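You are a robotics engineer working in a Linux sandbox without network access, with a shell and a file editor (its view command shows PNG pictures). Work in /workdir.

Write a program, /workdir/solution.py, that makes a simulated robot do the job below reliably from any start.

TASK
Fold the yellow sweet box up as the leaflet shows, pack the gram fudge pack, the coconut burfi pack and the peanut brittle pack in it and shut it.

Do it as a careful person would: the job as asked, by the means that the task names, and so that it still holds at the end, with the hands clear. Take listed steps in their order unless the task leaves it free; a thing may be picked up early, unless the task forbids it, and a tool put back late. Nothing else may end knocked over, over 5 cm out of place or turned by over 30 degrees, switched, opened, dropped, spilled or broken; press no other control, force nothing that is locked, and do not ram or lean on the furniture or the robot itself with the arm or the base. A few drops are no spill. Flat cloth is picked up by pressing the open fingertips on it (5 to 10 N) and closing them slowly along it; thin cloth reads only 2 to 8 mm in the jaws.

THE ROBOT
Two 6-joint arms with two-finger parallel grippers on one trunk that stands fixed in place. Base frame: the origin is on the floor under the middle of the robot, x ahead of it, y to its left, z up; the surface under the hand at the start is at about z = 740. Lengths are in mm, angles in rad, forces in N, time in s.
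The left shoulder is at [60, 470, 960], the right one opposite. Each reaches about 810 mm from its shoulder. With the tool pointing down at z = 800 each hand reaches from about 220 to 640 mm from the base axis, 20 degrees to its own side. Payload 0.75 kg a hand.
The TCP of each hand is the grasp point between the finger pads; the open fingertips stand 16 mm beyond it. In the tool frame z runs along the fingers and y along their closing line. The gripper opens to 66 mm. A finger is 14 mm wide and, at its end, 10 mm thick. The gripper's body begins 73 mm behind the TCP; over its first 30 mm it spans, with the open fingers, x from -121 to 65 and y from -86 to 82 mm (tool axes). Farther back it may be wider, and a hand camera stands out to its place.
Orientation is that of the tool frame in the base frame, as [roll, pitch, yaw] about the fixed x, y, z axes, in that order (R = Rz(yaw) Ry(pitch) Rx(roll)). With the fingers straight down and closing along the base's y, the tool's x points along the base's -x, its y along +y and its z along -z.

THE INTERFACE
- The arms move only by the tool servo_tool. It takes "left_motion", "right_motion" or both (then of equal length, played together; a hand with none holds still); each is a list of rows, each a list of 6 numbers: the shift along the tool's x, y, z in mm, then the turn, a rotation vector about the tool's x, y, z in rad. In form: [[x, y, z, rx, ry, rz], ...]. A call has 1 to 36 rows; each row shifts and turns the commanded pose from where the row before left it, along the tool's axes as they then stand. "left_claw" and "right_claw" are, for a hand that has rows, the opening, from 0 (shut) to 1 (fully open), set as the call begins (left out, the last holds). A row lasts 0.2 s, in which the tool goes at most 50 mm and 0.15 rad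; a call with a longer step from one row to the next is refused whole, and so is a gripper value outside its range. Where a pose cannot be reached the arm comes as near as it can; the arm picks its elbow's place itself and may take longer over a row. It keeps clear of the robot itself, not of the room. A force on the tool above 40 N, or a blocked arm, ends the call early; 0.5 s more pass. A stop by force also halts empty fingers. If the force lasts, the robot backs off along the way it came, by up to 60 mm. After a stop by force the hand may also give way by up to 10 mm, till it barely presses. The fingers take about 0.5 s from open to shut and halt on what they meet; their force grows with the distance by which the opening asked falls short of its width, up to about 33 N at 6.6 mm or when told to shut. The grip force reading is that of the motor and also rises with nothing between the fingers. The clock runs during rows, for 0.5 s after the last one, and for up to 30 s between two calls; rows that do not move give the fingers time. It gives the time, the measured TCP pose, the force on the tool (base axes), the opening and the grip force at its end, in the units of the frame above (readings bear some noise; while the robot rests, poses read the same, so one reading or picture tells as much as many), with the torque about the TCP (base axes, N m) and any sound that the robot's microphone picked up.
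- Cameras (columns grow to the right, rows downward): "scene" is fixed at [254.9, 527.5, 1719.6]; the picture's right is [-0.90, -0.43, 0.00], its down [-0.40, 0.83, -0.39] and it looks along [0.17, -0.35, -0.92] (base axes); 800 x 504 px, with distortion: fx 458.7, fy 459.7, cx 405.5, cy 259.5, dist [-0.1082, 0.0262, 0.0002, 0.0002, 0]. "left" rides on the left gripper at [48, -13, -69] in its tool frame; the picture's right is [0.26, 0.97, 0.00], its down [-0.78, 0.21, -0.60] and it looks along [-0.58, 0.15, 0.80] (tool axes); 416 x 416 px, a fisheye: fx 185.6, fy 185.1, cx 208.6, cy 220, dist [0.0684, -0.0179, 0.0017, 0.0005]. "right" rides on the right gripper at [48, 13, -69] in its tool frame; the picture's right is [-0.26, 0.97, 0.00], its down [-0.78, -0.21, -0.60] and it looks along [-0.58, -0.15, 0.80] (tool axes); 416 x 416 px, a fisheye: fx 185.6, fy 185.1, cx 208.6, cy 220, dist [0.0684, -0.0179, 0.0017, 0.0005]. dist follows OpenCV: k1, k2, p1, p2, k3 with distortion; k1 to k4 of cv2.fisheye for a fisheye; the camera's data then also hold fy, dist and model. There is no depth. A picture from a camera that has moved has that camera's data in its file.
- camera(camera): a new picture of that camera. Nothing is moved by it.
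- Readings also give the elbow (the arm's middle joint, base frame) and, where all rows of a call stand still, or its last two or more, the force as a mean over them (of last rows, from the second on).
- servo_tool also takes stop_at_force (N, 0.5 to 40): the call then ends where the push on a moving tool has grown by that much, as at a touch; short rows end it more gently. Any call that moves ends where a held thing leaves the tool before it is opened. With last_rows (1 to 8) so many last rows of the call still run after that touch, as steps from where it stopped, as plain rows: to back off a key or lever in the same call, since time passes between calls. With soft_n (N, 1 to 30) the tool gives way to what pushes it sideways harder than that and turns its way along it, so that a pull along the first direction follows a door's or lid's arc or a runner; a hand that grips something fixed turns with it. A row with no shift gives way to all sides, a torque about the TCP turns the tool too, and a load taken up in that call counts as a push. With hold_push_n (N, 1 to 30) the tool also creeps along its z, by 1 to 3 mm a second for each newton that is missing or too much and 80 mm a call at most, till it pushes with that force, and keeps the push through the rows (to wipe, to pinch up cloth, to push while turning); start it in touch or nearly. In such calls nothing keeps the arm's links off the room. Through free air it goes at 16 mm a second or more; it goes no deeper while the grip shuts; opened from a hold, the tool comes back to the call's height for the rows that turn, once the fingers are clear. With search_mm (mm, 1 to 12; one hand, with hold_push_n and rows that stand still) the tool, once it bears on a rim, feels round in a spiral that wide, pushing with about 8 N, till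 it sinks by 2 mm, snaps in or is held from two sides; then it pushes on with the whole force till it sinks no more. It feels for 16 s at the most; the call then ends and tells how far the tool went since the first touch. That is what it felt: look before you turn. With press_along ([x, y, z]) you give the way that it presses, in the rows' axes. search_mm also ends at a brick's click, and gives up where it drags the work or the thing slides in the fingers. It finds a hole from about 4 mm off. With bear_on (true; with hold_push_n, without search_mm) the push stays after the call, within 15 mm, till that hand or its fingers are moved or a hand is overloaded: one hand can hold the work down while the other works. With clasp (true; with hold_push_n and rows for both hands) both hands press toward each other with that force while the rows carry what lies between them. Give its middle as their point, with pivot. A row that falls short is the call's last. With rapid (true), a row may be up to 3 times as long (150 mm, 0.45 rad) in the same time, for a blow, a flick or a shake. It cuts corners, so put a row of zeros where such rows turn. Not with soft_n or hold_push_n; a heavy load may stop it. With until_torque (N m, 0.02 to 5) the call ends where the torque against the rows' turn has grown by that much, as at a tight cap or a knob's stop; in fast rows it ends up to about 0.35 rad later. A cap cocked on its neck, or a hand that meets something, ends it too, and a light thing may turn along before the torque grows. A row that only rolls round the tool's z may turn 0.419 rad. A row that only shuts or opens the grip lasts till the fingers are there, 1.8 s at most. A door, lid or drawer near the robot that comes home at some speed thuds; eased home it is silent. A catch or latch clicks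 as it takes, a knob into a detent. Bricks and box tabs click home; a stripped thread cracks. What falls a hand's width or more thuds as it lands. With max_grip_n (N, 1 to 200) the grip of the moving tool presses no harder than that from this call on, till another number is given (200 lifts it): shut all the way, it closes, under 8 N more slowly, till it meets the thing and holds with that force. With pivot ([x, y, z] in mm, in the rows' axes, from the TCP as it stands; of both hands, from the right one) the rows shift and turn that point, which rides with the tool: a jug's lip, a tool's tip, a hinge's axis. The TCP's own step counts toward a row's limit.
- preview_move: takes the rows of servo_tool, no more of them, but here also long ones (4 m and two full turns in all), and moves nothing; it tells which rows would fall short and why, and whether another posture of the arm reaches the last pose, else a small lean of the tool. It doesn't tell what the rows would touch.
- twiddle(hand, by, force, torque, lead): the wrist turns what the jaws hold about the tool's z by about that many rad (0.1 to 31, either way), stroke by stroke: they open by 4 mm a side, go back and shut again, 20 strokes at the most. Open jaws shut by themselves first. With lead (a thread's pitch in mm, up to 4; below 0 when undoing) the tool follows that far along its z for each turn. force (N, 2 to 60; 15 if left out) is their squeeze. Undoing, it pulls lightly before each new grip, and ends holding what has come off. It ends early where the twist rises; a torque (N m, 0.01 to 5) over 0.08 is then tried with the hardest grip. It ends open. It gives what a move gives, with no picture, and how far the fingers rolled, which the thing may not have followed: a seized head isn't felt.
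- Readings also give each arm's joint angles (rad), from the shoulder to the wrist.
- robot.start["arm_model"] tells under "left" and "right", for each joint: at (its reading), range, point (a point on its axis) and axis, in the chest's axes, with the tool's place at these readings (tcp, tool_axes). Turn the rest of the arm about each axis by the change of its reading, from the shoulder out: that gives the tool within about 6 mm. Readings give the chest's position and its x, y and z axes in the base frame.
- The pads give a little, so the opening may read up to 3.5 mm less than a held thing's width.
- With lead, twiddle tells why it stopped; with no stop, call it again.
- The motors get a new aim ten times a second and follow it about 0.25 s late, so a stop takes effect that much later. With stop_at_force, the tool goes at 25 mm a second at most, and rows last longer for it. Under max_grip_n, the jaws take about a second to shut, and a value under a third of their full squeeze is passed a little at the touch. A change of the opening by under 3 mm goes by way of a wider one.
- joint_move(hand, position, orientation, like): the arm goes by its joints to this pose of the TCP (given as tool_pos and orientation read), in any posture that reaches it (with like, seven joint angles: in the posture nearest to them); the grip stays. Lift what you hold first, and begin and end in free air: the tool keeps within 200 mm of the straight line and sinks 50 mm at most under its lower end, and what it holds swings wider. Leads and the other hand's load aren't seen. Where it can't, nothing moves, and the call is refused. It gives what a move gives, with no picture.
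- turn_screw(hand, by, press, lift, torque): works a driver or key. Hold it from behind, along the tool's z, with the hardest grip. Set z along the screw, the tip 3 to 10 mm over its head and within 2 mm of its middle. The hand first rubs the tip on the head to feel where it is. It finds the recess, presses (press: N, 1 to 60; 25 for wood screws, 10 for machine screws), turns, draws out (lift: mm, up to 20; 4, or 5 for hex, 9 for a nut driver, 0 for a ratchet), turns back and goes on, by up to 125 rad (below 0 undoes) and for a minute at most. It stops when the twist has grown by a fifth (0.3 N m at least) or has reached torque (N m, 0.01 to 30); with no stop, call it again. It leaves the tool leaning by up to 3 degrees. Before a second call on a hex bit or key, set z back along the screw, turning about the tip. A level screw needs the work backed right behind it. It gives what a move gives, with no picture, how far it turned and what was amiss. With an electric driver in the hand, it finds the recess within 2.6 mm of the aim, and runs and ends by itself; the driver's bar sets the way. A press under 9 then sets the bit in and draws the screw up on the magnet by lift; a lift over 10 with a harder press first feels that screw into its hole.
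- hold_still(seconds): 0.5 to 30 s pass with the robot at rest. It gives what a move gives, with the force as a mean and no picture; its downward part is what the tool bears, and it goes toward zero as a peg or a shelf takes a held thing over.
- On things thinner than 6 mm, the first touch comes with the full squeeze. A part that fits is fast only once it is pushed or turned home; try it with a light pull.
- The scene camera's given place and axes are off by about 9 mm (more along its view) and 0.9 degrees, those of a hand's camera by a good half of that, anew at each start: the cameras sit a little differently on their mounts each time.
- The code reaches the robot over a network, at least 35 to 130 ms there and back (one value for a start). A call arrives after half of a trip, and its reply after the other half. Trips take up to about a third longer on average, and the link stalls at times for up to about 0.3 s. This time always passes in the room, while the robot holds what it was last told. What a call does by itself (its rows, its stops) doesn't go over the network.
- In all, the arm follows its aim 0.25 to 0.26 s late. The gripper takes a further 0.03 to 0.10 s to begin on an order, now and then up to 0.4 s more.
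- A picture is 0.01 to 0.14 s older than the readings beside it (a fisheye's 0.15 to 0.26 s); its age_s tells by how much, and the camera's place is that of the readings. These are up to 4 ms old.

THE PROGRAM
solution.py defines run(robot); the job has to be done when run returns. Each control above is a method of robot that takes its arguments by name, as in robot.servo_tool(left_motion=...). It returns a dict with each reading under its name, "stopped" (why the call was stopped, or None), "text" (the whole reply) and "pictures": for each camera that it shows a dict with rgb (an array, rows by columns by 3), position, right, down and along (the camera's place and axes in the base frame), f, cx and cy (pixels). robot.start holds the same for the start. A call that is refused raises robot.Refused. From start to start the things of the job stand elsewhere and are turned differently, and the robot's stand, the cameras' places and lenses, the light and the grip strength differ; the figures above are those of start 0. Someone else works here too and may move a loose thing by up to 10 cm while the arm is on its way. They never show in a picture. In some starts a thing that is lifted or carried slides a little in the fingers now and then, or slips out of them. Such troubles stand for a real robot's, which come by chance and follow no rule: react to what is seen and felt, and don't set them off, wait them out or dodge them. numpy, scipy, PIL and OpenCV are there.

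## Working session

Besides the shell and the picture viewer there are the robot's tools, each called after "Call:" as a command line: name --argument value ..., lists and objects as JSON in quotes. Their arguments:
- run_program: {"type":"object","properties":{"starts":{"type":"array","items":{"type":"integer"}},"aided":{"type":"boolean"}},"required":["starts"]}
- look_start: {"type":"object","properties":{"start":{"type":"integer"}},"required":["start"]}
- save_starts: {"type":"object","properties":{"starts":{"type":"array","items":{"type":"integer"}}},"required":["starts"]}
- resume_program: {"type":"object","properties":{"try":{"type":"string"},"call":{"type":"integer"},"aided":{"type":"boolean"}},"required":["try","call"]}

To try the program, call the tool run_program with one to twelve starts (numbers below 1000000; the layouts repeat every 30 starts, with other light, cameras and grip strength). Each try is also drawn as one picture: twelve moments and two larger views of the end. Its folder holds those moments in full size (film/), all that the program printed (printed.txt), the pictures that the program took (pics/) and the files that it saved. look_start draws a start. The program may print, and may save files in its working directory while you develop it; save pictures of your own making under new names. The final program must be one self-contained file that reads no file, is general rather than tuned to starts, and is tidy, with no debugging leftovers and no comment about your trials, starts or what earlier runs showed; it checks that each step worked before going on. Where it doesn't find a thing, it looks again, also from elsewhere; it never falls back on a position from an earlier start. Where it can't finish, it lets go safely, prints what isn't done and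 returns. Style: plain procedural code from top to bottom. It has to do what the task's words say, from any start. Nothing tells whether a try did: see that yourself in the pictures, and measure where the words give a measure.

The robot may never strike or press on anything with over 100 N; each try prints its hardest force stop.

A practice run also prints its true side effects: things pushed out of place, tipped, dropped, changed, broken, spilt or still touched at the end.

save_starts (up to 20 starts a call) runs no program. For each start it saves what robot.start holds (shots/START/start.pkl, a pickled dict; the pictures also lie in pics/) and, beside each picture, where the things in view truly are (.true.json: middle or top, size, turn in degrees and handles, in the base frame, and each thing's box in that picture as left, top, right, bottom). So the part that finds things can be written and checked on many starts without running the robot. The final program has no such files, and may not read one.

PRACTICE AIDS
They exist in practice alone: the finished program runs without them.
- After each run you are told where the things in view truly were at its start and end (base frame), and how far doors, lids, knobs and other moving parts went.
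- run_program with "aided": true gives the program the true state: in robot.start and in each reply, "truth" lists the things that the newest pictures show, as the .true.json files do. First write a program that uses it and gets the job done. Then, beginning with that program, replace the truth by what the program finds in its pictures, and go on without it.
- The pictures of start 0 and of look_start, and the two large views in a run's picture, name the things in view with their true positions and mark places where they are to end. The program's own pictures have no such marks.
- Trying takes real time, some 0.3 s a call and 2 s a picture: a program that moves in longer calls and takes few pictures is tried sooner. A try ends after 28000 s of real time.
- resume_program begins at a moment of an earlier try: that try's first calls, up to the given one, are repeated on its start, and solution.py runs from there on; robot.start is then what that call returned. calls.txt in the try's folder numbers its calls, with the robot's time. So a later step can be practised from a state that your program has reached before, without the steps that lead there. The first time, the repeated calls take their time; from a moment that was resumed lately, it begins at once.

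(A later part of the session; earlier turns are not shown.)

```bash
cd /workdir; cat src/g_pack.py src/h_job.py src/d_box.py
```

```text
# ---------------------------------------------------------------- packing

HOLD = 56.0
PLATFORM_EDGE, PLATFORM_TOP = 202.0, 845.0
HAND_BODY = np.array([(x, s * y, z) for s in (-1, 1) for x, y, z in (
    (20, 86, -73), (-20, 86, -73), (65, 30, -70), (65, 30, -105), (-121, 25, -75), (-121, 25, -130), (30, 35, -200))])


def pack_grasp(tilt=0, shift=22, skew=0, side=0):
    """The tool pose on a pack, in the pack's frame; the hand leans along the pack, and a little across it if it must."""
    axes = rotation(leaning(skew, 90) * np.radians(side)) @ tool_axes(leaning(skew, tilt), leaning(skew + 90, 90))
    return tool_at((shift, 0, -4 + HOLD / 2 * abs(sind(side))), axes, (7, 0, TIP))


def both_ways(pack):
    return pack, pack @ pose(axes=rot_z(np.pi))


def within_reach(hand, grasp, room=0.04):
    """Whether a hand can come to a grasp and leave it, its body clear of platform, box and leaflet."""
    way = [grasp, raised(grasp, 60), *between(grasp, grasp @ pose((0, 0, -90)), 3)]
    body = np.vstack([apply(p, HAND_BODY) for p in way])
    on_platform = (body[:, 0] < PLATFORM_EDGE) & (body[:, 2] < PLATFORM_TOP)
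    in_box = np.all(np.abs(apply(inverse(world["box"]), body)) < (112, 78, 88), axis=1)
    return not np.any(on_platform | in_box) and leaflet_gap(body) > 10 and room_in_joints(hand, way) > room


def upright_ways(pack):
    """The ways round in which the left hand can take a pack upright."""
    return [way for way in both_ways(pack) if within_reach("left", way @ pack_grasp())]


def rest_place(hand):
    """Where a hand waits on its way between the tray and the box."""
    return downward(hand, apply(world["box"], (150, -130, 220)) if hand == "left" else PARK[hand])


def holding(hand):
    return PACK[2] - 6 < gap(hand) < PACK[1] + 6


def take(hand, name, pack, grasp):
    """Goes to a pack, looks where it is by now (twice, for the glare) and lifts it. Returns whether it is in the jaws."""
    swing(hand, rest_place(hand))
    pictures, before = [], pack @ grasp @ pose((0, 0, -90))
    for view in (pose((0, -45 * SIDE[hand], 25)) @ before, before):
        if view is before or room_in_joints(hand, [view]) > 0:
            swing(hand, view, grip=HOLD + 4)
            pictures.append(look(hand))
    world["packs"][name] = seen = find_pack(pictures, name, pack)
    if seen is None or np.linalg.norm((seen - pack)[:2, 3]) > 25:
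        return False
    goal = max(both_ways(seen), key=lambda p: p[:, 0] @ pack[:, 0]) @ grasp
    if not within_reach(hand, goal, 0):
        return False
    move(hand, goal @ pose((0, 0, -35)))
    settle(hand)
    if move(hand, goal, step=8):
        set_grip(hand, 0)
    move(hand, raised(goal, 60), step=15, carrying=True)
    world["packs"][name] = None
    return holding(hand)


def plan_handover(name, spots):
    """The hand and the least slanted grasp that can take a pack to a spot where the left hand can take it upright."""
    options = sorted(((tilt / 48 + abs(side) / 4 + abs(skew) / 10 - shift / 24, tilt, shift, skew, side)
                      for tilt in range(0, 49, 6) for shift in (0, -12, -24)
                      for skew in (0, -15, 15) for side in (0, -6, 6, -12, 12)))
    for (_, tilt, shift, skew, side), hand, pack in product(options, HANDS, both_ways(world["packs"][name])):
        grasp, level = pack_grasp(tilt, shift, skew, side), pack_grasp(tilt, shift)
        for spot, turn in product(spots, (0, 25, 45)) if within_reach(hand, pack @ grasp, 0.02) else ():
            there = flat_pose(*spot, heading_from(hand, spot) + turn, TABLE + PACK[2] / 2)
            if within_reach(hand, there @ level, 0.02) and upright_ways(there):
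                return hand, pack, grasp, there, there @ level
    raise Trouble(f"the {name} pack lies out of reach")


def bring_nearer(name, spots):
    hand, pack, grasp, there, release = plan_handover(name, spots)
    if take(hand, name, pack, grasp) and swing(hand, raised(release, 60), carrying=True):
        move(hand, raised(release, 15))
        settle(hand)
        move(hand, release, step=5)
        set_grip(hand, HOLD + 4)
        move(hand, release @ pose((0, 0, -90)))
        world["packs"][name] = there
    swing(hand, rest_place(hand), grip=OPENING)


def in_slot(slot, x, y, height):
    """The tool pose that holds a pack over the box's floor, leaning away from the side wall and the lid."""
    lean = rot_y(np.radians(-15 * slot)) @ rot_z(-np.pi / 2)
    return world["box"] @ pose((x, y, CARD + PACK[2] / 2 + height), lean) @ pack_grasp(-4)


def lower_pack(name, slot):
    """Looks how the pack sits in the jaws and sets it down, with room left for the tuck flap at the front wall."""
    picture = look("left")
    y = np.clip(lengthwise_shift([picture], [pack_colour(picture, name)], true_pose("left") @ inverse(pack_grasp())), -18, 14)
    others = [(inverse(world["box"]) @ pack)[0, 3] for pack in world["packs"].values() if lies_in_box(pack)]
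    x = 51 * slot if slot else np.clip(sum(others) / 2, -10, 10)
    move("left", in_slot(0, 0, y, 85))
    settle("left")
    move("left", in_slot(slot, x - 21 * slot, y, 50), in_slot(slot, x - 4 * slot, y + 3, 28), step=12)
    settle("left")
    move("left", in_slot(slot, x, y + 4, 8 if slot else 17), step=5)
    set_grip("left", PACK[1] + 8)
    move("left", in_slot(slot, x - 9 * slot, y, 40), in_slot(0, 0, -3, 100), step=12)


def put_in(name, slot):
    """Puts a pack in the box on the left (-1), on the right (1) or between the two. Returns False if it is too far."""
    above = in_slot(0, 0, -3, 100)
    aside = pose(apply(world["box"], (40, -90, 150)), above[:3, :3])
    packs = upright_ways(world["packs"][name])
    if not packs:
        return False
    pack = min(packs, key=lambda p: np.abs(joints_for("left", p @ pack_grasp()) - joints_for("left", above)).max())
    if take("left", name, pack, pack_grasp()):
        swing("left", aside)
        move("left", above)
        if holding("left"):
            lower_pack(name, slot)
        move("left", aside)
    else:
        swing("left", rest_place("left"), grip=OPENING)
    return True


def lies_in_box(pack):
    return pack is not None and np.all(np.abs((inverse(world["box"]) @ pack)[:2, 3]) < (88, 52))


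# ---------------------------------------------------------------- shutting

def bend_tuck(peak=105):
    """Takes the tuck flap by its edge and folds it square; the spring left in it will hold the lid shut."""
    now = angle("tuck")

    def grasp(a):
        return folded(crease("tuck"), a) @ tool_at((48, 0, 0), tool_axes((-1, 0, 0), -UP), (0, 0, 7))

    move("left", raised(aimed_pose("left"), 100))
    swing("left", grasp(now) @ pose((0, 0, -55)), grip=46)
    settle("left")
    move("left", grasp(now), step=8)
    set_grip("left", 0)
    if gap("left") > 0.9:
        move("left", *map(grasp, np.linspace(now, peak, 22)))
        pause(3)
        move("left", *map(grasp, np.linspace(peak, 58, 9)))
    set_grip("left", 46)
    move("left", aimed_pose("left") @ pose((0, 0, -90)))
    observe(tuck=46, lid=3)


def shut_lid(bent=114):
    """One finger bends the tuck flap in, the other lies on the lid, and together they lead both into the box."""
    frame = crease("lid", 0, back=90)
    frame[:3, 3] = crease("lid")[:3, 3]
    start = angle("lid") + angle("back") - 90

    def on_tuck(lid, tuck):
        return apply(folded(folded(np.eye(4), lid) @ pose((119.8, 0, 0)), tuck), (43, 0, -CARD / 2))

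    def fork(point, lean, width):
        axes = rot_y(-np.radians(lean)) @ tool_axes((-1, 0, 0), (0, 0, -1))
        return frame @ tool_at(point, axes, (0, -width / 2, TIP))

    closed = fork((CARD / 2, 0, 62 + OPENING + 8), 0, OPENING)
    if start < 68:
        way = [fork(on_tuck(start, a) + (PAD * max(0, cosd(a)), 0, 0), 0, OPENING)
               for a in np.linspace(angle("tuck"), bent, 12)]
        move("left", raised(aimed_pose("left"), 80))
        swing("left", raised(way[0], 45), grip=OPENING)
        move("left", raised(way[0], 15))
        settle("left")
        move("left", *way, step=6)
        for lid in np.linspace(start, 72, 9):
            lean = np.interp(lid, (min(start, 50), 58, 72), (0, 20, 30))
            point = on_tuck(lid, bent)
            width = (apply(inverse(folded(np.eye(4), lid)), point)[2] + CARD / 2) / cosd(lid - lean)
            move("left", fork(point, lean, width), grip=width, step=8)
    else:
        swing("left", raised(closed, 70), grip=OPENING)
    move("left", raised(closed, 12), grip=OPENING, step=6)
    move("left", raised(closed, -3), step=4)
    press("left", -4 * UP, (0, OPENING / 2, TIP))
    pause(10)
    let_up("left", 90)
    observe(lid=90, tuck=90)


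# ---------------------------------------------------------------- where to work

FLAP_SPOT = (225, 0)
RIGHT_SPOTS = ((220, 40), (215, -30), (140, 45), (125, 105), (125, -95))
HOME = flat_pose(400, 340, -65)


def footprint(box, **folds):
    """Points on the outline of the parts of the box that are low enough to touch the tray."""
    points = placed(panel_poses(box, [folds.get(name, world["fold"][name]) for name in CREASES]), *RIM)
    return points[points[:, 2] < TABLE + 25]


def tray_gap(points):
    """How far these points stay from the tray, which reaches a little beyond the packs as they first lay."""
    return min((np.abs(apply(inverse(pack), points)[:, :2]) - (70, 45)).max(1).min() for pack in world["tray"])


def room_round(box, **folds):
    """How far the box stays from tray, basket and leaflet, under whose edge the flat card may slip a little."""
    points = footprint(box, **folds)
    return min(tray_gap(points), leaflet_gap(points) + 10, world["basket"] - points[:, 1].max())


def plan_places():
    """The places for raising the back wall, the front wall and the first side, clear of the tray and in reach."""
    def trouble(box, **folds):
        stretch = distance_from("right", apply(box, (*FLAP_SPOT, 0)))
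        crowding = apply(box, (-330, 0, 0))[1] - world["basket"]
        return 3 * max(0, 8 - room_round(box, **folds)) + 2 * max(0, stretch - 700) + 0.5 * max(0, crowding)

    def far_cost(box):
        return trouble(box, back=90) + 0.4 * abs(yaw_of(box) + 87) + 0.05 * abs(box[1, 3] - 310)

    def near_cost(box):
        detour = np.linalg.norm(box[:2, 3] - (max(328, world["edge"] + 40), far[1, 3]))
        return trouble(box) + sum(trouble(b, back=90) for b in between(box, far, 3)) + 0.05 * detour

    ys = range(245, 400, 5)
    far = min((flat_pose(min(max(353 - yaw, world["edge"] + 158), 458), y, yaw)
               for y in ys for yaw in range(-87, -112, -4)), key=far_cost)
    near = min((flat_pose(x, y, -87) for x in (312, 320, 328, 338) for y in ys), key=near_cost)
    return near, far, flat_pose(min(460, 670 + 2 * yaw_of(far)), far[1, 3], yaw_of(far))


def turned_place():
    """A place for the box turned round, with its finished side in reach of the right hand."""
    def cost(box):
        return (3 * max(0, 14 - tray_gap(footprint(box))) + 500 * max(0, 0.06 - room_in_joints("right", [corner_hold(box)]))
                + max(0, world["edge"] + 55 - box[0, 3]) + 0.1 * np.linalg.norm(box[:2, 3] - (360, 210)))

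    return min((flat_pose(x, y, 65) for x in range(330, 371, 5) for y in range(200, 281, 5)), key=cost)


def free_spots():
    """Spots on the table, clear of tray and box, that both hands reach; the best come first."""
    def cost(spot):
        to_box = np.linalg.norm(footprint(world["box"])[:, :2] - spot, axis=1).min()
        return (3 * max(0, 65 - tray_gap([(*spot, TABLE)])) + max(0, 115 - to_box)
                + 0.3 * max(distance_from("left", spot) + 120, distance_from("right", spot)))

    xs = range(int(max(320, world["edge"] + 60)), 500, 20)
    return sorted(((x, y) for x in xs for y in range(-20, 200, 20)), key=cost)[:10]


def is_at(goal, tolerance=(12, 12, 5)):
    return np.all(np.abs([*(world["box"] - goal)[:2, 3], wrap(yaw_of(world["box"]) - yaw_of(goal))]) < tolerance)


def slide_toward(goal):
    """Slides the box toward a place with both hands, as far as the right one reaches.

    Where that is not far, the left hand alone first shifts the box. The left fingers creep over the card as they
    drag it, so on the narrow side flap they go only part of a long way."""
    def plan(box, margin=0):
        """How many tenths of the way both hands can go, and with which spot under the right one."""
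        way = [box] + between(box, goal, 10)
        clear = [room_round(b) > least_room for b in way]

        def tenths(spot):
            points = [apply(b, (*spot, CARD)) for b in way]
            good = [free and p[0] > 303 + spare and room_in_joints("right", [pressing_pose("right", p)]) > spare / 600
                    for free, p, spare in zip(clear, points, np.linspace(margin, 0, 11))]
            return (good + [False]).index(False) - 1

        spot = max(RIGHT_SPOTS if flat else RIGHT_SPOTS[:2], key=tenths)
        return tenths(spot), spot, way

    let_go_of_box()
    here, flat = world["box"], angle("back") < 30
    least_room = min(0, room_round(goal), room_round(here)) - 6
    count, spot, way = plan(here)
    left_spot = (0, 200) if flat else (-231, np.interp(here[0, 3], (310, 380), (32, -25)))
    if not flat:
        swing("left", pressing_pose("left", apply(here, (-255, -30, 110))), grip=0)
    if count < 7:
        shifts = [pose((x - here[0, 3], y - here[1, 3], 0)) @ here
                  for x in goal[0, 3] + np.arange(-20, 81, 20) for y in range(200, 420, 20)]
        shifted = max(shifts, key=lambda b: plan(b, 12)[0] - np.linalg.norm((b - here)[:2, 3]) / 100)
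        if count < 2 or plan(shifted, 12)[0] > count + 2:
            pin("left", left_spot, 8)
            slide(["left"], shifted)
            return observe()
    if not flat:
        travel = np.linalg.norm(apply(goal, (*left_spot, 0)) - apply(here, (*left_spot, 0)))
        count = int(min(count, 35 * (58 - left_spot[1]) / travel))
    pin("right", spot, 8)
    pin("left", left_spot, 8)
    slide(HANDS, way[count])
    return observe()


def let_go_of_box():
    if world["push"]["right"].any():
        let_up("right", 30)


def hold_box():
    """Makes sure that the right hand holds the box down: by the flat right side, or later by the finished corner."""
    for _ in range(3):
        if facing() > 0:
            goal, tolerance = pressing_pose("right", apply(world["box"], (*FLAP_SPOT, CARD))), 22
        else:
            goal, tolerance = corner_hold(world["box"]), 13
        if world["push"]["right"].any() and np.linalg.norm((true_pose("right") - goal)[:3, 3]) < tolerance:
            return
        let_go_of_box()
        if facing() > 0:
            pin("right", FLAP_SPOT, 17, OPENING)
        else:
            hold_corner()
        observe()


# ---------------------------------------------------------------- the job

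def repeat(action, until, tries=3, held=True):
    """Does something until it has worked. Returns whether it has."""
    for _ in range(tries):
        if held and not until():
            hold_box()
        if until():
            return True
        action()
    return until()


def require(worked, complaint):
    if not worked:
        raise Trouble(complaint)


def move_box(goal, tolerance):
    repeat(lambda: slide_toward(goal), lambda: is_at(goal, tolerance), 12, held=False)
    require(is_at(goal, 2 * np.array(tolerance)), "the box could not be slid to where the hands reach it")


def turn_box(goal, turn):
    let_go_of_box()
    park("right")
    start = yaw_of(world["box"])
    require(repeat(lambda: carry_box(goal, turn - wrap(yaw_of(world["box"]) - start - turn / 2) - turn / 2),
                   lambda: is_at(goal, (14, 14, 8)), 4, held=False), "the box could not be turned round")


def raise_walls():
    near, far, farther = plan_places()
    move_box(near, (12, 12, 5))
    for _ in range(4):
        if angle("back") < 15:
            repeat(lift_wing, lambda: angle("wing") > 30, 4)
            require(angle("wing") > 20, "the lid could not be lifted off the table")
        if repeat(overfold_back_wall, lambda: angle("back") > 85, 1):
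            break
    require(angle("back") > 76, "the back wall does not stay up")
    for onward in (0, 0, 12, 12, 20):
        move_box(pose((min(onward, 464 - far[0, 3]), 0, 0)) @ far, (10 if angle("front") < 30 else 25, 14, 7))
        repeat(lift_front_wall, lambda: angle("front") > 15, 1)
        if angle("front") > 7 and repeat(overfold_front_wall, lambda: angle("front") > 84, 1):
            break
    require(angle("front") > 76, "the front wall does not stay up")
    move_box(farther, (14, 14, 6))


def fold_side():
    """Folds the near side: its ears in, its outer wall up, its inner wall over and down into the slots, and its wing."""
    def stands():
        return angle("outer") > 80

    for ear in ("back ear", "front ear", "back ear"):
        require(repeat(lambda: fold_in(ear), lambda: angle(ear) > 68), f"the {named(ear)} does not stay folded")
    approach = wing_grasp(angle("back"), angle("lid"), angle("wing")) @ pose((0, 0, -75))
    if facing() > 0 and room_in_joints("left", [approach]) > 0.04:
        repeat(nudge_back_wall, lambda: angle("back") > 80, 1)
    clicks = world["clicks"]
    for _ in range(4):
        require(repeat(lift_flap, lambda: flap_point(*flap_angles(), 70.4)[2] > 21, 5), "a side could not be lifted")
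        require(repeat(raise_flap, lambda: angle("outer") > 33 and flap_angles()[2] > 60), "a side could not be raised")
        repeat(nudge_front_wall, lambda: facing() < 0 or angle("front") > 87.5, 1)
        repeat(crease_wall_top, stands, 1)
        repeat(nudge_front_wall, lambda: facing() < 0 or angle("front") > 87.5, 1)
        if repeat(roll_side, stands, 1):
            for force in (22, 26):
                repeat(lambda: seat_side(force), lambda: force > 22 and (world["clicks"] > clicks or not stands()), 1)
        if stands():
            break
    require(stands(), "a side wall does not stay folded")
    for name in map(named, ("outer", "top", "inner", "front ear", "back ear")):
        world["fold"][name] = 90.0
        world["locked"].add(name)
    repeat(lambda: fold_in("wing", 155), lambda: angle("wing") > 85, 2)


def fold_box():
    survey()
    world["packs"] = find_packs(PACKS)
    world["tray"] = list(world["packs"].values())
    observe()
    raise_walls()
    fold_side()
    turn_box(turned_place(), -180)
    fold_side()
    turn_box(HOME, 180)


def pack_box():
    for name, slot in zip(PACKS, (-1, 1, 0)):
        for _ in range(8):
            if world["packs"][name] is None:
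                world["packs"][name] = find_pack(observe(), name, world["box"])
            if world["packs"][name] is None:
                world["packs"].update(find_packs([name]))
            if lies_in_box(world["packs"][name]):
                break
            if not put_in(name, slot):
                bring_nearer(name, free_spots())
        require(lies_in_box(world["packs"][name]), f"the {name} pack could not be put in the box")


def shut_box():
    for _ in range(4):
        if angle("lid") < 25:
            for wing in ("left wing", "right wing"):
                repeat(lambda: fold_in(wing, 145), lambda: angle(wing) > 85, 2, held=False)
            require(repeat(bend_tuck, lambda: angle("tuck") > 30, held=False), "the tuck flap does not stay bent")
        shut_lid()
        if angle("lid") + angle("back") > 177:
            return
    raise Trouble("the lid does not stay shut")


def clear_hands():
    """Lets go of everything and parks both hands."""
    for hand in HANDS:
        press(hand, (0, 0, 0))
        set_grip(hand, OPENING, max_grip_n=200)
        for clear in (raised(aimed_pose(hand), 90), aimed_pose(hand) @ pose((0, 0, -60))):
            if room_in_joints(hand, between(aimed_pose(hand), clear, 4)) > 0:
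                move(hand, clear)
                break
        park(hand)


def run(robot):
    start_arms(robot)
    steps = [("folding the box", fold_box), ("packing it", pack_box), ("shutting it", shut_box)]
    try:
        while steps:
            steps[0][1]()
            steps.pop(0)
    except (Trouble, robot.Refused) as trouble:
        print(f"Not done: {', '.join(text for text, _ in steps)}, because {trouble}.")
    clear_hands()


# ---------------------------------------------------------------- the box as a chain of panels

def side_panels(side, s):
    corners = {
        "outer": [(97, -62.2), (169.5, -62.2), (169.5, 62.2), (97, 62.2)],
        "top": [(169.5, -59), (175.3, -59), (175.3, 59), (169.5, 59)],
        "inner": [(175.3, -59), (245.7, -56), (245.7, 56), (175.3, 59)],
        "front ear": [(94.1, -131.7), (128, -129.5), (151.2, -114.5), (151.2, -66), (94.1, -63.5)],
        "back ear": [(94.1, 63.5), (151.2, 66), (151.2, 115), (128, 130), (94.1, 132)],
        "wing": [(87.5, 137), (98, 137), (110, 141.5), (126.5, 153.5), (151.9, 185), (151.9, 226), (87.5, 249)]}
    parents = {"outer": "floor", "top": side + " outer", "inner": side + " top", "front ear": "front",
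               "back ear": "back", "wing": "lid"}
    return {side + " " + name: (parents[name], (s * points[0][0], 0), (s, 0), np.array(points)[::s] * [s, 1])
            for name, points in corners.items()}


# name: parent, a point of the crease, the way the flat panel points from it, corners on the flat blank
PANELS = {
    "floor": (None, (0, 0), (1, 0), np.array([(-97, -61), (97, -61), (97, 61), (-97, 61)])),
    "front": ("floor", (0, -61), (0, -1), np.array([(-94.1, -133.2), (94.1, -133.2), (94.1, -61), (-94.1, -61)])),
    "back": ("floor", (0, 61), (0, 1), np.array([(-94.1, 61), (94.1, 61), (94.1, 133.8), (-94.1, 133.8)])),
    "lid": ("back", (0, 133.8), (0, 1), np.array([(-87.5, 133.8), (87.5, 133.8), (87.5, 253.6), (-87.5, 253.6)])),
    "tuck": ("lid", (0, 253.6), (0, 1), np.array([
        (-83.7, 253.6), (83.7, 253.6), (83.7, 300), (79.5, 310.5), (73.5, 316.5), (63, 321.2), (-63, 321.2),
        (-73.5, 316.5), (-79.5, 310.5), (-83.7, 300)])),
    **side_panels("left", -1), **side_panels("right", 1)}


NAMES = list(PANELS)
CREASES = NAMES[1:]
FLAT = dict.fromkeys(CREASES, 0.0)
PARENTS = [NAMES.index(PANELS[name][0]) for name in CREASES]
QUARTER_TURNS = np.array([[turn_about(np.r_[point, CARD / 2], (out[1], -out[0], 0), a) for a in (90, -90)]
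                          for _, point, out, _ in map(PANELS.get, CREASES)])


def panel_poses(box, angles):
    """For each panel, the pose that takes it from the flat blank to where it is."""
    angles, (plus, minus) = np.reshape(angles, (-1, 1, 1)), np.moveaxis(QUARTER_TURNS, 1, 0)
    turns = cosd(angles) * np.eye(4) + sind(angles) * (plus - minus) / 2 + (1 - cosd(angles)) * (plus + minus) / 2
    poses = [box]
    for parent, turn in zip(PARENTS, turns):
        poses.append(poses[parent] @ turn)
    return np.array(poses)


def crease(name, along=0.0, **folds):
    """A frame on a crease: x the way the unfolded panel points, z to its inner side.

    It lies at the blank's coordinate along; folds replace the angles last seen."""
    parent, point, out, _ = PANELS[name]
    point, out = np.r_[point + along * np.abs(out[::-1]), CARD / 2], np.r_[out, 0.0]
    frame = pose(point, np.column_stack([out, np.cross(UP, out), UP]))
    return panel_poses(world["box"], [folds.get(n, world["fold"][n]) for n in CREASES])[NAMES.index(parent)] @ frame


def folded(frame, degrees):
    return frame @ pose(axes=rot_y(-np.radians(degrees)))
```

```bash
cd /workdir; cat src/e_track.py; cat dev/h.py
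```

```text
# ---------------------------------------------------------------- following the box in pictures

def describe_panels():
    """A map of the flat blank's panels, each panel's outline, and points along all cut edges and creases."""
    chart, outlines, edges = np.full((700, 700), -1, np.int16), [], []
    for i, name in enumerate(NAMES):
        corners = PANELS[name][3]
        cv2.fillPoly(chart, [np.round(corners[:, ::-1] + 350).astype(np.int32)], i)
        outlines.append(np.vstack([np.linspace(a, b, int(np.linalg.norm(b - a) / 20) + 1, endpoint=False)
                                   for a, b in zip(corners, np.roll(corners, -1, 0))]))
    for i, name in enumerate(NAMES):
        corners = PANELS[name][3]
        for point, tangent, out in zip(*edge_samples(np.vstack([corners, corners[:1]]), 5.0)):
            beyond = chart[tuple(np.round(point + 2 * out + 350).astype(int)[:2])]
            if beyond < 0 or PANELS[NAMES[beyond]][0] != name:
                edges.append([*point[:2], CARD / 2, 1, *tangent, 0, i, beyond >= 0 and NAMES[beyond] == PANELS[name][0]])
    slots = [[x, s * y, CARD / 2, 1, 0, 1, 0, 0, 0, 0] for x in (-90.5, 90.5) for s in (-1, 1) for y in range(21, 43, 4)]
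    edges = np.array(edges + slots)
    owners = np.concatenate([[i] * len(outline) for i, outline in enumerate(outlines)])
    rim = np.column_stack([np.vstack(outlines), np.tile([CARD / 2, 1], (len(owners), 1))])
    return chart, (rim, owners), edges[:, :4], edges[:, 4:8], edges[:, 8].astype(int), edges[:, 9] > 0


CHART, RIM, EDGE_POINT, EDGE_TANGENT, EDGE_PANEL, EDGE_IS_CREASE = describe_panels()


def state_poses(state):
    """The panels' poses for a state: the box's x, y and yaw, then the angle of each crease."""
    return panel_poses(flat_pose(*state[:3]), state[3:])


def placed(poses, points, owners):
    return np.einsum("nij,nj->ni", poses[owners, :3], points)


def in_sight(eye, poses, points):
    """Which points no panel hides from the eye."""
    axes, origins = poses[1:, :3, :3], poses[1:, None, :3, 3]
    ends, start = (points - origins) @ axes, (eye - origins) @ axes
    share = (CARD / 2 - start[..., 2]) / (ends[..., 2] - start[..., 2] + 1e-9)
    hit = np.clip(start[..., :2] + share[..., None] * (ends - start)[..., :2] + 350.5, 0, 699).astype(int)
    on_panel = CHART[hit[..., 0], hit[..., 1]] == np.arange(1, len(poses))[:, None]
    return ~np.any(on_panel & (share > 0) & (share < 0.992), axis=0)


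def edge_strength(yellow, shade):
    """How much seven samples, a pixel apart across a line, look like the card's border, cut edge or crease."""
    border = np.abs(yellow[2] - yellow[4]) / 0.45 * (np.abs(yellow[0] - yellow[6]) > 0.4)
    line = np.maximum((np.minimum(shade[1], shade[5]) - shade[3]) / 0.1, (np.minimum(yellow[1], yellow[5]) - yellow[3]) / 0.25)
    step = np.abs(shade[2] - shade[4]) / 0.20
    return np.maximum(border, np.maximum(line, step) * (np.minimum(yellow[0], yellow[6]) > 0.45))


def add_evidence(picture):
    """Adds to a picture where there is card, and how well each pixel fits an edge in each of eight directions."""
    votes = card_votes(picture["smooth"])
    hidden = cv2.dilate(cv2.erode((votes == 0).astype(np.uint8), np.ones((4, 4))), np.ones((10, 10))) > 0
    picture.update(camera=camera_of(picture), votes=votes * ~hidden, hidden=hidden,
                   shade=np.log(picture["smooth"][..., 1] + 15), edges=[])
    grid = np.moveaxis(np.indices(votes.shape, np.float32)[::-1], 0, -1)
    for a in np.arange(8) * 22.5:
        normal = np.float32([cosd(a), sind(a)])
        kernel = cv2.warpAffine(np.outer([0, 1, 1, 1, 1, 1, 0], np.eye(7)[3]), cv2.getRotationMatrix2D((3, 3), -a, 1), (7, 7))
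        scans = [[cv2.remap(smooth, grid + k * normal, None, cv2.INTER_LINEAR) for k in range(-3, 4)]
                 for smooth in (cv2.filter2D(picture[key], -1, kernel / kernel.sum()) for key in ("yellow", "shade"))]
        strength = cv2.GaussianBlur(cv2.dilate(np.minimum(edge_strength(*scans), 1), np.ones((2, 2))), (0, 0), 0.8)
        picture["edges"].append((strength - 0.35) * ~hidden)
    picture["edges"] = np.array(picture["edges"])
    return picture


def edges_in(picture, state, poses):
    """The edge points that the picture should show: their numbers, pixels and normals."""
    points, camera = placed(poses, EDGE_POINT, EDGE_PANEL), picture["camera"]
    pixels = project(picture, camera, points)
    inside = np.all((pixels > 4) & (pixels < np.array(picture["votes"].shape[::-1]) - 5), axis=1)
    sharp = ~EDGE_IS_CREASE | (np.abs(state[EDGE_PANEL + 2]) > 15)
    chosen = np.flatnonzero(inside & sharp)
    chosen = chosen[in_sight(camera[:3, 3], poses, points[chosen])]
    along = project(picture, camera, points[chosen] + placed(poses, EDGE_TANGENT[chosen], EDGE_PANEL[chosen])) - pixels[chosen]
    return chosen, pixels[chosen], along[:, ::-1] * (1, -1) / (np.linalg.norm(along, axis=1, keepdims=True) + 1e-9)


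def silhouette(picture, poses):
    mask = np.zeros(picture["votes"].shape, np.uint8)
    corners = np.round(16 * project(picture, picture["camera"], placed(poses, *RIM))).astype(np.int32)
    for i in range(len(NAMES)):
        cv2.fillPoly(mask, [corners[RIM[1] == i]], 1, shift=4)
    return mask


def likeness(pictures, state, with_edges=True):
    """How well a state explains the pictures."""
    poses, score = state_poses(state), 0.0
    for picture in pictures:
        mask = silhouette(picture, poses)
        score += cv2.mean(picture["votes"], mask)[0] * cv2.countNonZero(mask) / 15
        if with_edges:
            _, pixels, normals = edges_in(picture, state, poses)
            way = np.round(np.arctan2(normals[:, 1], normals[:, 0]) * 8 / np.pi).astype(int) % 8
            x, y = np.round(pixels).astype(int).T
            once = np.unique((x // 3 * 1000 + y // 3) * 4 + way // 2, return_index=True)[1]
            score += picture["edges"][way[once], y[once], x[once]].sum()
    return score


def sharpen(pictures, state, expected, spread, reach):
    """Fits the state to the edges that lie within reach (pixels) of where it puts them."""
    poses, places, views = state_poses(state), np.arange(-reach, reach + 0.01, 0.5), []
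    for picture in pictures:
        chosen, pixels, normals = edges_in(picture, state, poses)
        across = (np.arange(-3, 4)[:, None, None] + places)[..., None] * normals[:, None]
        scans = [np.mean([sample(picture[key], pixels[:, None] + across + k * normals[:, None, ::-1] * (1, -1))
                          for k in (-1.5, 0, 1.5)], 0) for key in ("yellow", "shade")]
        shift, height, good = peaks(edge_strength(*scans) * (1 - 0.3 * (places / reach) ** 2), places)
        pixels = pixels + normals * shift[:, None]
        good &= (height > 0.5) & (sample(picture["hidden"].astype(np.float32), pixels) == 0)
        views.append((picture, chosen[good], pixels[good], normals[good]))

    def misses(x):
        poses = state_poses(x)
        return np.concatenate([edge_misses(p, p["camera"], placed(poses, EDGE_POINT[c], EDGE_PANEL[c]), *found)
                               for p, c, *found in views] + [(x - state) / 20, 2 * (x - expected) / spread])

    return least_squares(misses, state, loss="cauchy", f_scale=0.4 * reach, max_nfev=6).x


def track(pictures, box, folds, worked):
    """Finds the box's place and the angles of its creases, starting from what is expected.

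    Worked holds the angles expected of the creases that have just been worked on."""
    before = np.r_[box[:2, 3], yaw_of(box), [folds[name] for name in CREASES]]
    expected = np.r_[before[:3], [worked.get(name, folds[name]) for name in CREASES]]
    spread = np.r_[[300, 300, 100], [0.5 if name in world["locked"] else 3 if "top" in name else 40 if name in worked else 8
                                     for name in CREASES]]
    units = dict(zip(CREASES, np.eye(len(before))[3:]))
    ways = [(units[name], name in worked) for name in CREASES if name not in world["locked"] and "top" not in name]
    ways += [(units[a] - units[b], True) for a, b in (("back", "lid"), ("left outer", "left inner"), ("right outer", "right inner"))
             if a in worked]

    def score(state):
        sunk = max(0, TABLE - 3 - placed(state_poses(state), *RIM)[:, 2].min())
        bent_back = max(0, -50 - state[3:].min())
        return likeness(pictures, state) - 4 * np.log1p(((state - expected) / spread) ** 2).sum() - 5 * (sunk + bent_back)

    def scan(state, way, span, step):
        return max((state + way * d for d in sorted(np.arange(-span, span + 0.1, step), key=abs)), key=score)

    starts = [climb(lambda s: likeness(pictures, s, False), s, (16, 5)) for s in (expected, before)[:1 + bool(worked)]]
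    results = []
    for state in [expected] + [climb(score, s, (3, 1)) for s in starts]:
        for way, wide in sorted(ways, key=lambda w: not w[1]):
            state = scan(state, way, 60 if wide else 24, 3)
        results.append(sharpen(pictures, state, expected, spread, 3))
    state = max(results, key=score)
    for way, _ in ways:
        state = scan(state, way, 12, 2)
    for reach in (3, 2):
        state = sharpen(pictures, state, expected, spread, reach)
    return state


def agreement(pictures, state):
    """The share of the box, as modelled and as seen, on which model and pictures agree."""
    both = either = 1
    for picture in pictures:
        mask = silhouette(picture, state_poses(state)) > 0
        near = cv2.dilate(np.uint8(mask), np.ones((41, 41))) > 0
        both += np.sum(mask & (picture["votes"] > 0))
        either += np.sum(mask & (picture["votes"] != 0) | near & (picture["votes"] > 0))
    return both / either if both > 3000 else 0.0


def search_box(pictures, state):
    """Looks for the box all round the place where it should have been."""
    shifts = np.stack(np.meshgrid(*[np.arange(-120, 121, 40)] * 2, np.arange(-180, 180, 20)), -1).reshape(-1, 3)
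    states = sorted((np.r_[state[:3] + shift, state[3:]] for shift in shifts), key=lambda s: -likeness(pictures, s, False))
    states = [climb(lambda s: likeness(pictures, s, False), s, (16, 5)) for s in states[:6]]
    return flat_pose(*max(states, key=lambda s: likeness(pictures, s))[:3])


def facing():
    """1 while the box's lid is away from the robot, -1 when the box is turned round."""
    return 1.0 if world["box"][0, 1] > 0 else -1.0


def named(part):
    """A panel's full name; without a side, that on the side of the left hand."""
    return part if part in PANELS else ("left " if facing() > 0 else "right ") + part


def angle(part):
    return world["fold"][named(part)]


def viewpoint(x, y, z, inward, lidward):
    """The left hand over a point of the box, given as if the box's left side faced it, and tilted by two angles."""
    yaw = np.clip(wrap(yaw_of(world["box"]) + 90 * (1 - facing())), -118, -62)
    frame = flat_pose(*np.clip(world["box"][:2, 3], (300, 150), (490, 440)), yaw)
    along = (np.tan(np.radians(inward)), facing() * np.tan(np.radians(lidward)), -1)
    q = joints_for("left", frame @ tool_at((x, facing() * y, z), tool_axes(along, (0, -1, 0))))
    q[5] += 2 * np.pi * (q[5] < -2)
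    return forward("left", np.clip(q, JOINT_LOW + 0.12, JOINT_HIGH - 0.12))


def stand_by():
    swing("left", viewpoint(-85, -75, 200, 0, 15), grip=OPENING)


def look_round(higher):
    """Pictures of the box from above and from its side."""
    flat = angle("back") < 30
    stand_by()
    pictures = []
    for p in (viewpoint(-70, 40 if flat else -75, 205 + higher, 8, 17), viewpoint(-205, 110 if flat else 20, 180 + higher, 33, 0)):
        swing("left", p, grip=OPENING)
        pictures.append(add_evidence(look("left")))
    stand_by()
    realign()
    return pictures


def observe(**expected):
    """Looks at the box and notes its place and angles. Names the creases just worked on and their expected angles."""
    worked = {named(name.replace("_", " ")): a for name, a in expected.items()}
    world["locked"] -= set(worked)
    before = dict(world["fold"])
    world["fold"].update(worked)
    for higher, enough in ((0, 0.75), (40, 0.72), (70, 0.65)):
        pictures, box = look_round(higher), world["box"]
        state = track(pictures, box, before, worked)
        if agreement(pictures, state) < 0.8:
            other = track(pictures, search_box(pictures, state), before, worked)
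            state = max(state, other, key=lambda s: agreement(pictures, s))
        if agreement(pictures, state) > 0.6:
            world.update(box=flat_pose(*state[:3]), fold=dict(zip(CREASES, state[3:])))
            if agreement(pictures, state) > enough and np.linalg.norm((world["box"] - box)[:2, 3]) < 60:
                return pictures
    raise Trouble("the box is no longer recognised")


# ---------------------------------------------------------------- finding the packs

PACKS = ("gram fudge", "coconut burfi", "peanut brittle")
PACK = np.array([95.0, 42.0, 18.0])
PACK_HEIGHT = TABLE + 12
CORNERS = np.array([(x, y, z) for z in (0.5, -0.5) for x, y in ((-0.5, -0.5), (0.5, -0.5), (0.5, 0.5), (-0.5, 0.5))])


def pack_colour(picture, name):
    """How much each pixel has the pack's colour (orange, pink or green), judged against the wood of the table."""
    def chroma(rgb):
        return np.log((rgb[..., ::2] + 10) / (rgb[..., 1:2] + 10))

    table = top_view(picture, picture["smooth"], np.arange(280, 620, 8.0), np.arange(-220, 560, 8.0))
    wood = table[(table[..., 0] > 80) & (yellowness(table) < 0.3) & (table[..., 0] > 1.25 * table[..., 2])]
    if len(wood) < 50:
        return np.zeros_like(picture["bright"])
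    red, blue = np.moveaxis(chroma(picture["smooth"]) - np.median(chroma(wood), 0), -1, 0)
    colour = {"gram fudge": np.minimum((red - 0.04) / 0.12, (-blue - 0.05) / 0.2) * (picture["yellow"] < 0.45),
              "coconut burfi": np.minimum((red + blue - 0.15) / 0.25, (blue - 0.1) / 0.1),
              "peanut brittle": np.minimum((-red - 0.27) / 0.15, (0.2 - blue) / 0.1)}[name]
    return cv2.morphologyEx(np.clip(colour, 0, 1) * (picture["bright"] > 45), cv2.MORPH_CLOSE, np.ones((3, 3)))


def pack_fit(pictures, colours, pack, on_outline=6.0):
    """How much of its colour a pack's outline encloses, and how sharply the colour ends there."""
    total = 0.0
    for picture, colour in zip(pictures, colours):
        hull = cv2.convexHull(np.float32(project(picture, camera_of(picture), apply(pack, CORNERS * PACK))))[:, 0]
        mask = cv2.fillConvexPoly(np.zeros(colour.shape, np.uint8), np.int32(16 * hull), 255, cv2.LINE_AA, 4)
        total += np.vdot(mask, colour) / 255
        for a, b in zip(hull, np.roll(hull, -1, 0)):
            line, out = np.linspace(a, b, 20), 2 * unit(b - a)[::-1] * (1, -1)
            total += on_outline * np.linalg.norm(b - a) * (sample(colour, line - out) - sample(colour, line + out)).mean()
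    return total


def lengthwise_shift(pictures, colours, pack):
    """How far along its length the pack lies from where it is thought to be."""
    shifts = sorted(range(-24, 25, 2), key=abs)
    return max(shifts, key=lambda shift: pack_fit(pictures, colours, pack @ pose((shift, 0, 0))))


def find_pack(pictures, name, near=None):
    """Searches the table, or the part of it near a pose, for a pack. Returns its pose, or None."""
    colours = [pack_colour(picture, name) for picture in pictures]
    xs, ys = np.arange(180, 740, 3.0), np.arange(-330, 620, 3.0)
    if near is not None:
        xs, ys = near[:2, 3:] + np.arange(-150, 150, 3.0)
    view = sum(top_view(p, np.dstack([colour, np.float32((p["bright"] > 75) & (p["yellow"] < 0.45))]), xs, ys, PACK_HEIGHT + 5)
               for p, colour in zip(pictures, colours))
    *place, score = match_shape(view[..., 0] / np.maximum(view[..., 1], 1.3), xs, ys, (CORNERS * PACK)[:4, :2], range(0, 180, 10))
    if score < (0.2 if near is None else 0.15):
        return None
    place = climb(lambda s: pack_fit(pictures, colours, flat_pose(*s, PACK_HEIGHT), 0), np.array(place), (4, 2))
    place[:2] += lengthwise_shift(pictures, colours, flat_pose(*place, PACK_HEIGHT)) * np.array([cosd(place[2]), sind(place[2])])
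    return flat_pose(*climb(lambda s: pack_fit(pictures, colours, flat_pose(*s, PACK_HEIGHT)), place, (2, 1)), PACK_HEIGHT)


def find_packs(names):
    """Looks over the table, from one place after another, until these packs are found."""
    pictures = [look("scene")]
    for hand, positions in (("right", [(380, -150, 1000), (450, -260, 1000)]), ("left", [(340, 170, 1040), (330, 400, 1080)])):
        for position in positions:
            swing(hand, downward(hand, position, 18 * (hand == "right")), grip=OPENING)
            pictures.append(look(hand))
        if hand == "right":
            park(hand)
        found = {name: find_pack(pictures, name) for name in names}
        if all(pack is not None for pack in found.values()):
            return found
    raise Trouble("a pack was not found")


# ---------------------------------------------------------------- practice harness
import pickle, time, os, re, traceback
np.set_printoptions(precision=1, suppress=True, linewidth=220)
TR = {}; DEV = {'obs': 0}
def log(*a, **k):
    with open('log.txt', 'a') as f: print(*a, file=f, **k)
def short(n): return n.replace('yellow sweet box', 'box').replace('box ', '')
SKIP = ('f', 'where', 'trace', 'play', 'run', '<module>', '<lambda>', 'repeat', 'move', 'fold_box', 'job', 'dev_observe', 'dev_find', 'dev_survey', 'dev_wrap', '<dictcomp>', '<listcomp>')
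def where():
    return '>'.join(f.name for f in traceback.extract_stack() if f.filename.endswith('solution.py') and f.name not in SKIP)
def force(h): return np.array(world['reply'][h + '_ft_force'])
def trace(n, k, rep):
    world['reply'] = rep
    with open('trace.txt', 'a') as f:
        for h in HANDS:
            if h + '_motion' not in k: continue
            B = world['box']
            print(n, h[0], where(), len(k[h + '_motion']), 'tip', apply(inverse(B) @ true_pose(h), (0, 0, 16)), 'miss', (true_pose(h) - aimed_pose(h))[:3, 3] @ B[:3, :3], 'F', force(h) @ B[:3, :3], 'g', gap(h), angles(n - 1, True) if 'box' in TR else '', file=f)
class Counting:
    def __init__(s, r): s.r = r; s.n = 0; s.start = r.start; s.Refused = r.Refused; s.note(r.start)
    def note(s, rep):
        for t in rep.get('truth', []) or []: TR[short(t['name'])] = dict(t, n=s.n)
    def __getattr__(s, name):
        def f(**k):
            rep = getattr(s.r, name)(**k); s.n += 1; s.note(rep)
            if name == 'servo_tool' and 'box' in world: trace(s.n, k, rep)
            if rep.get('stopped'): log('  STOP', s.n, re.sub(r'stopped in |the commanded.*|\(the readings.*','',rep['stopped'])[:110], where())
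            odd = [k for k in rep if not re.match(r'(time|left_|right_|chest|left joints|right joints|stopped|truth|text|pictures|taken|stops so far)', k)]
            if odd: log('  KEY', s.n, [(k, str(rep[k])[:60]) for k in odd], where())
            return rep
        return f
def abbr(k): return ''.join(w[0] for w in k.split()) if k != 'lid' else k
def tbox():
    b = TR['box']; return flat_pose(b['centre'][0], b['centre'][1], b['yaw'])
def ebox(): return world['bias'] @ tbox()
def tname(n):
    side, _, rest = n.partition(' ')
    if n in ('front', 'back'): return n + ' wall'
    if n == 'tuck': return 'tuck flap'
    if n == 'lid': return n
    return side + ' ' + {'outer': 'outer wall', 'top': 'wall top', 'inner': 'inner wall', 'wing': 'lid wing'}.get(rest, rest)
def angles(n, fresh_only=False):
    s = ' '.join('%s=%.0f%s' % (abbr(k), TR[tname(k)]['now'], '' if TR[tname(k)]['n'] > n else '?') for k in CREASES if tname(k) in TR and abs(TR[tname(k)]['now']) > 2.5 and (TR[tname(k)]['n'] > n or not fresh_only))
    b = TR['box']; return s + (' | box %s yaw %s tilt %s' % ([int(v) for v in b['centre']], int(b['yaw']), b['tilt']) if b['n'] > n else '')
def save(name):
    w = {k: v for k, v in world.items() if k not in ('robot',)}
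    w['reply'] = {k: v for k, v in w['reply'].items() if k != 'pictures'}
    pickle.dump((w, TR, world['robot'].n, DEV), open('ck_%s.pkl' % name, 'wb'))
def load(robot, run, name):
    w, tr, n, dev = pickle.load(open('/workdir/runs/%s/ck_%s.pkl' % (run, name), 'rb'))
    world.update(w); TR.update(tr); DEV.update(dev); world['robot'] = Counting(robot); world['robot'].n = n
    if 'left_tool_pos' in robot.start:
        log('resume diff', np.array(robot.start['left_tool_pos']) - w['reply']['left_tool_pos'], np.array(robot.start['right_tool_pos']) - w['reply']['right_tool_pos'])
def bare(p): return {k: v for k, v in p.items() if k not in ('smooth', 'bright', 'yellow', 'votes', 'hidden', 'shade', 'edges', 'camera')}
def calib(): return {k: world[k] for k in ('offset', 'mount', 'shoulder')}
real_observe, real_find, real_survey, real_track, real_run, real_calibrate = observe, find_pack, survey, track, run, calibrate
def track(pictures, box, folds, worked):
    t = time.process_time(); s = real_track(pictures, box, folds, worked)
    DEV['tracks'].append('%.2f' % agreement(pictures, s)); DEV['cpu'] = time.process_time() - t
    DEV['last'] = dict(pics=[bare(p) for p in pictures], start=box, before=dict(folds), worked=dict(worked), locked=set(world['locked']), state=s, cal=calib())
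    return s
def dev_observe(**expected):
    n0 = world['robot'].n; DEV['tracks'] = []; DEV['obs'] += 1; box0 = world['box']
    try:
        return real_observe(**expected)
    finally:
        B = world['box']; F = world['fold']; txt = ''; o = dict(DEV.pop('last', {}), where=where())
        fresh = {n: TR.get(tname(n), {}).get('n', -1) > n0 for n in CREASES}; true = {n: TR.get(tname(n), {}).get('now', 0.0) for n in CREASES}
        if 'box' in TR and 'bias' in world:
            T = ebox(); o.update(box=T, fold=true, fresh=fresh, tilt=TR['box']['tilt'])
            txt = 'ERR %.0f %.0f %.0f' % (*(B - T)[:2, 3], wrap(yaw_of(B) - yaw_of(T))) + ''.join(' %s=%.0f/%.0f' % (abbr(k), F[k], true[k]) for k in CREASES if fresh[k] and abs(F[k] - true[k]) > 5.5) + (' TILT %s' % TR['box']['tilt'] if TR['box']['tilt'] > 1 else '')
        pickle.dump(o, open('obs_%02d.pkl' % DEV['obs'], 'wb'))
        log('%02d' % DEV['obs'], 'c%d' % world['robot'].n, 't%d' % world['reply']['time'], where().split('>')[-1], '(%.0f %.0f %.0f)' % (*B[:2, 3], yaw_of(B)),
            ' '.join('%s=%.0f' % (abbr(k), F[k]) for k in CREASES if k not in world['locked'] and abs(F[k]) > 3), 'A', ','.join(DEV['tracks']), txt)
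        save('%02d' % DEV['obs'])
def dev_find(pictures, name, near=None):
    p = real_find(pictures, name, near); t = TR.get(name + ' pack'); txt = ''
    if t and p is not None and 'bias' in world:
        T = world['bias'] @ flat_pose(*t['centre'][:2], t['yaw'], t['centre'][2])
        txt = 'ERR %.0f %.0f %.0f z %.0f tilt %s%s' % (*(p - T)[:2, 3], wrap(2 * (yaw_of(p) - yaw_of(T))) / 2, t['centre'][2], t['tilt'], '' if t['n'] > world['robot'].n - 6 else ' (old)')
    DEV['packs'] = DEV.get('packs', 0) + 1
    pickle.dump(dict(pics=[bare(q) for q in pictures], name=name, near=near, found=p, cal=calib(), truth=t, bias=world.get('bias'), box=world.get('box'), fold=world.get('fold')), open('pk_%02d.pkl' % DEV['packs'], 'wb'))
    log('  pack%02d' % DEV['packs'], 'c%d' % world['robot'].n, where().split('>')[-1], name.split()[0], None if p is None else '(%.0f %.0f %.0f)' % (*p[:2, 3], yaw_of(p)), txt)
    return p
real_shift = lengthwise_shift
def lengthwise_shift(pictures, colours, pack):
    s = real_shift(pictures, colours, pack)
    if pack[2, 3] > 800:
        DEV['held'] = DEV.get('held', 0) + 1
        t = [(np.linalg.norm(v['centre'] - pack[:3, 3]), k) for k, v in TR.items() if k.endswith(' pack')]
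        true = apply(inverse(pack) @ world['bias'], TR[min(t)[1]]['centre']) if t and 'bias' in world else None
        log('  held c%d' % world['robot'].n, s, 'true', true)
        pickle.dump(dict(pics=[bare(q) for q in pictures], pack=pack, cal=calib(), true=true, s=s), open('held_%02d.pkl' % DEV['held'], 'wb'))
    return s
def calibrate(pictures, fingers):
    pickle.dump(dict(pics=[bare(p) for p in pictures], fingers=[(bare(p), e) for p, e in fingers], world={k: world[k] for k in ('place', 'given', 'mount', 'offset', 'shoulder')}), open('cal.pkl', 'wb'))
    t = time.process_time(); r = real_calibrate(pictures, fingers)
    log('cal', {k: r.count(k) for k in set(r)}, 'cpu %.0f' % (time.process_time() - t), 'L', np.degrees(world['offset']['left']), 'R', np.degrees(world['offset']['right']))
    return r
def dev_survey():
    real_survey()
    if 'box' in TR:
        world['bias'] = flat_pose(*world['place']) @ inverse(tbox())
        log('place', world['place'], 'edge', world['edge'], 'leaflet', world['leaflet'], 'basket', world['basket'], 'true', TR['box']['centre'], TR['box']['yaw'])
observe, find_pack, survey = dev_observe, dev_find, dev_survey
def run(robot):
    try:
        real_run(Counting(robot))
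    except Exception:
        log(traceback.format_exc()); raise
    log('END c%d t%d' % (world['robot'].n, world['reply']['time']), angles(-1) if 'box' in TR else '')
def job(*steps):
    try:
        for s in steps: s()
    except Trouble as t:
        log('TROUBLE', t); print('TROUBLE', t)
    except Exception:
        log(traceback.format_exc()); raise
    log('END c%d t%d' % (world['robot'].n, world['reply']['time']), angles(-1) if 'box' in TR else '')
```

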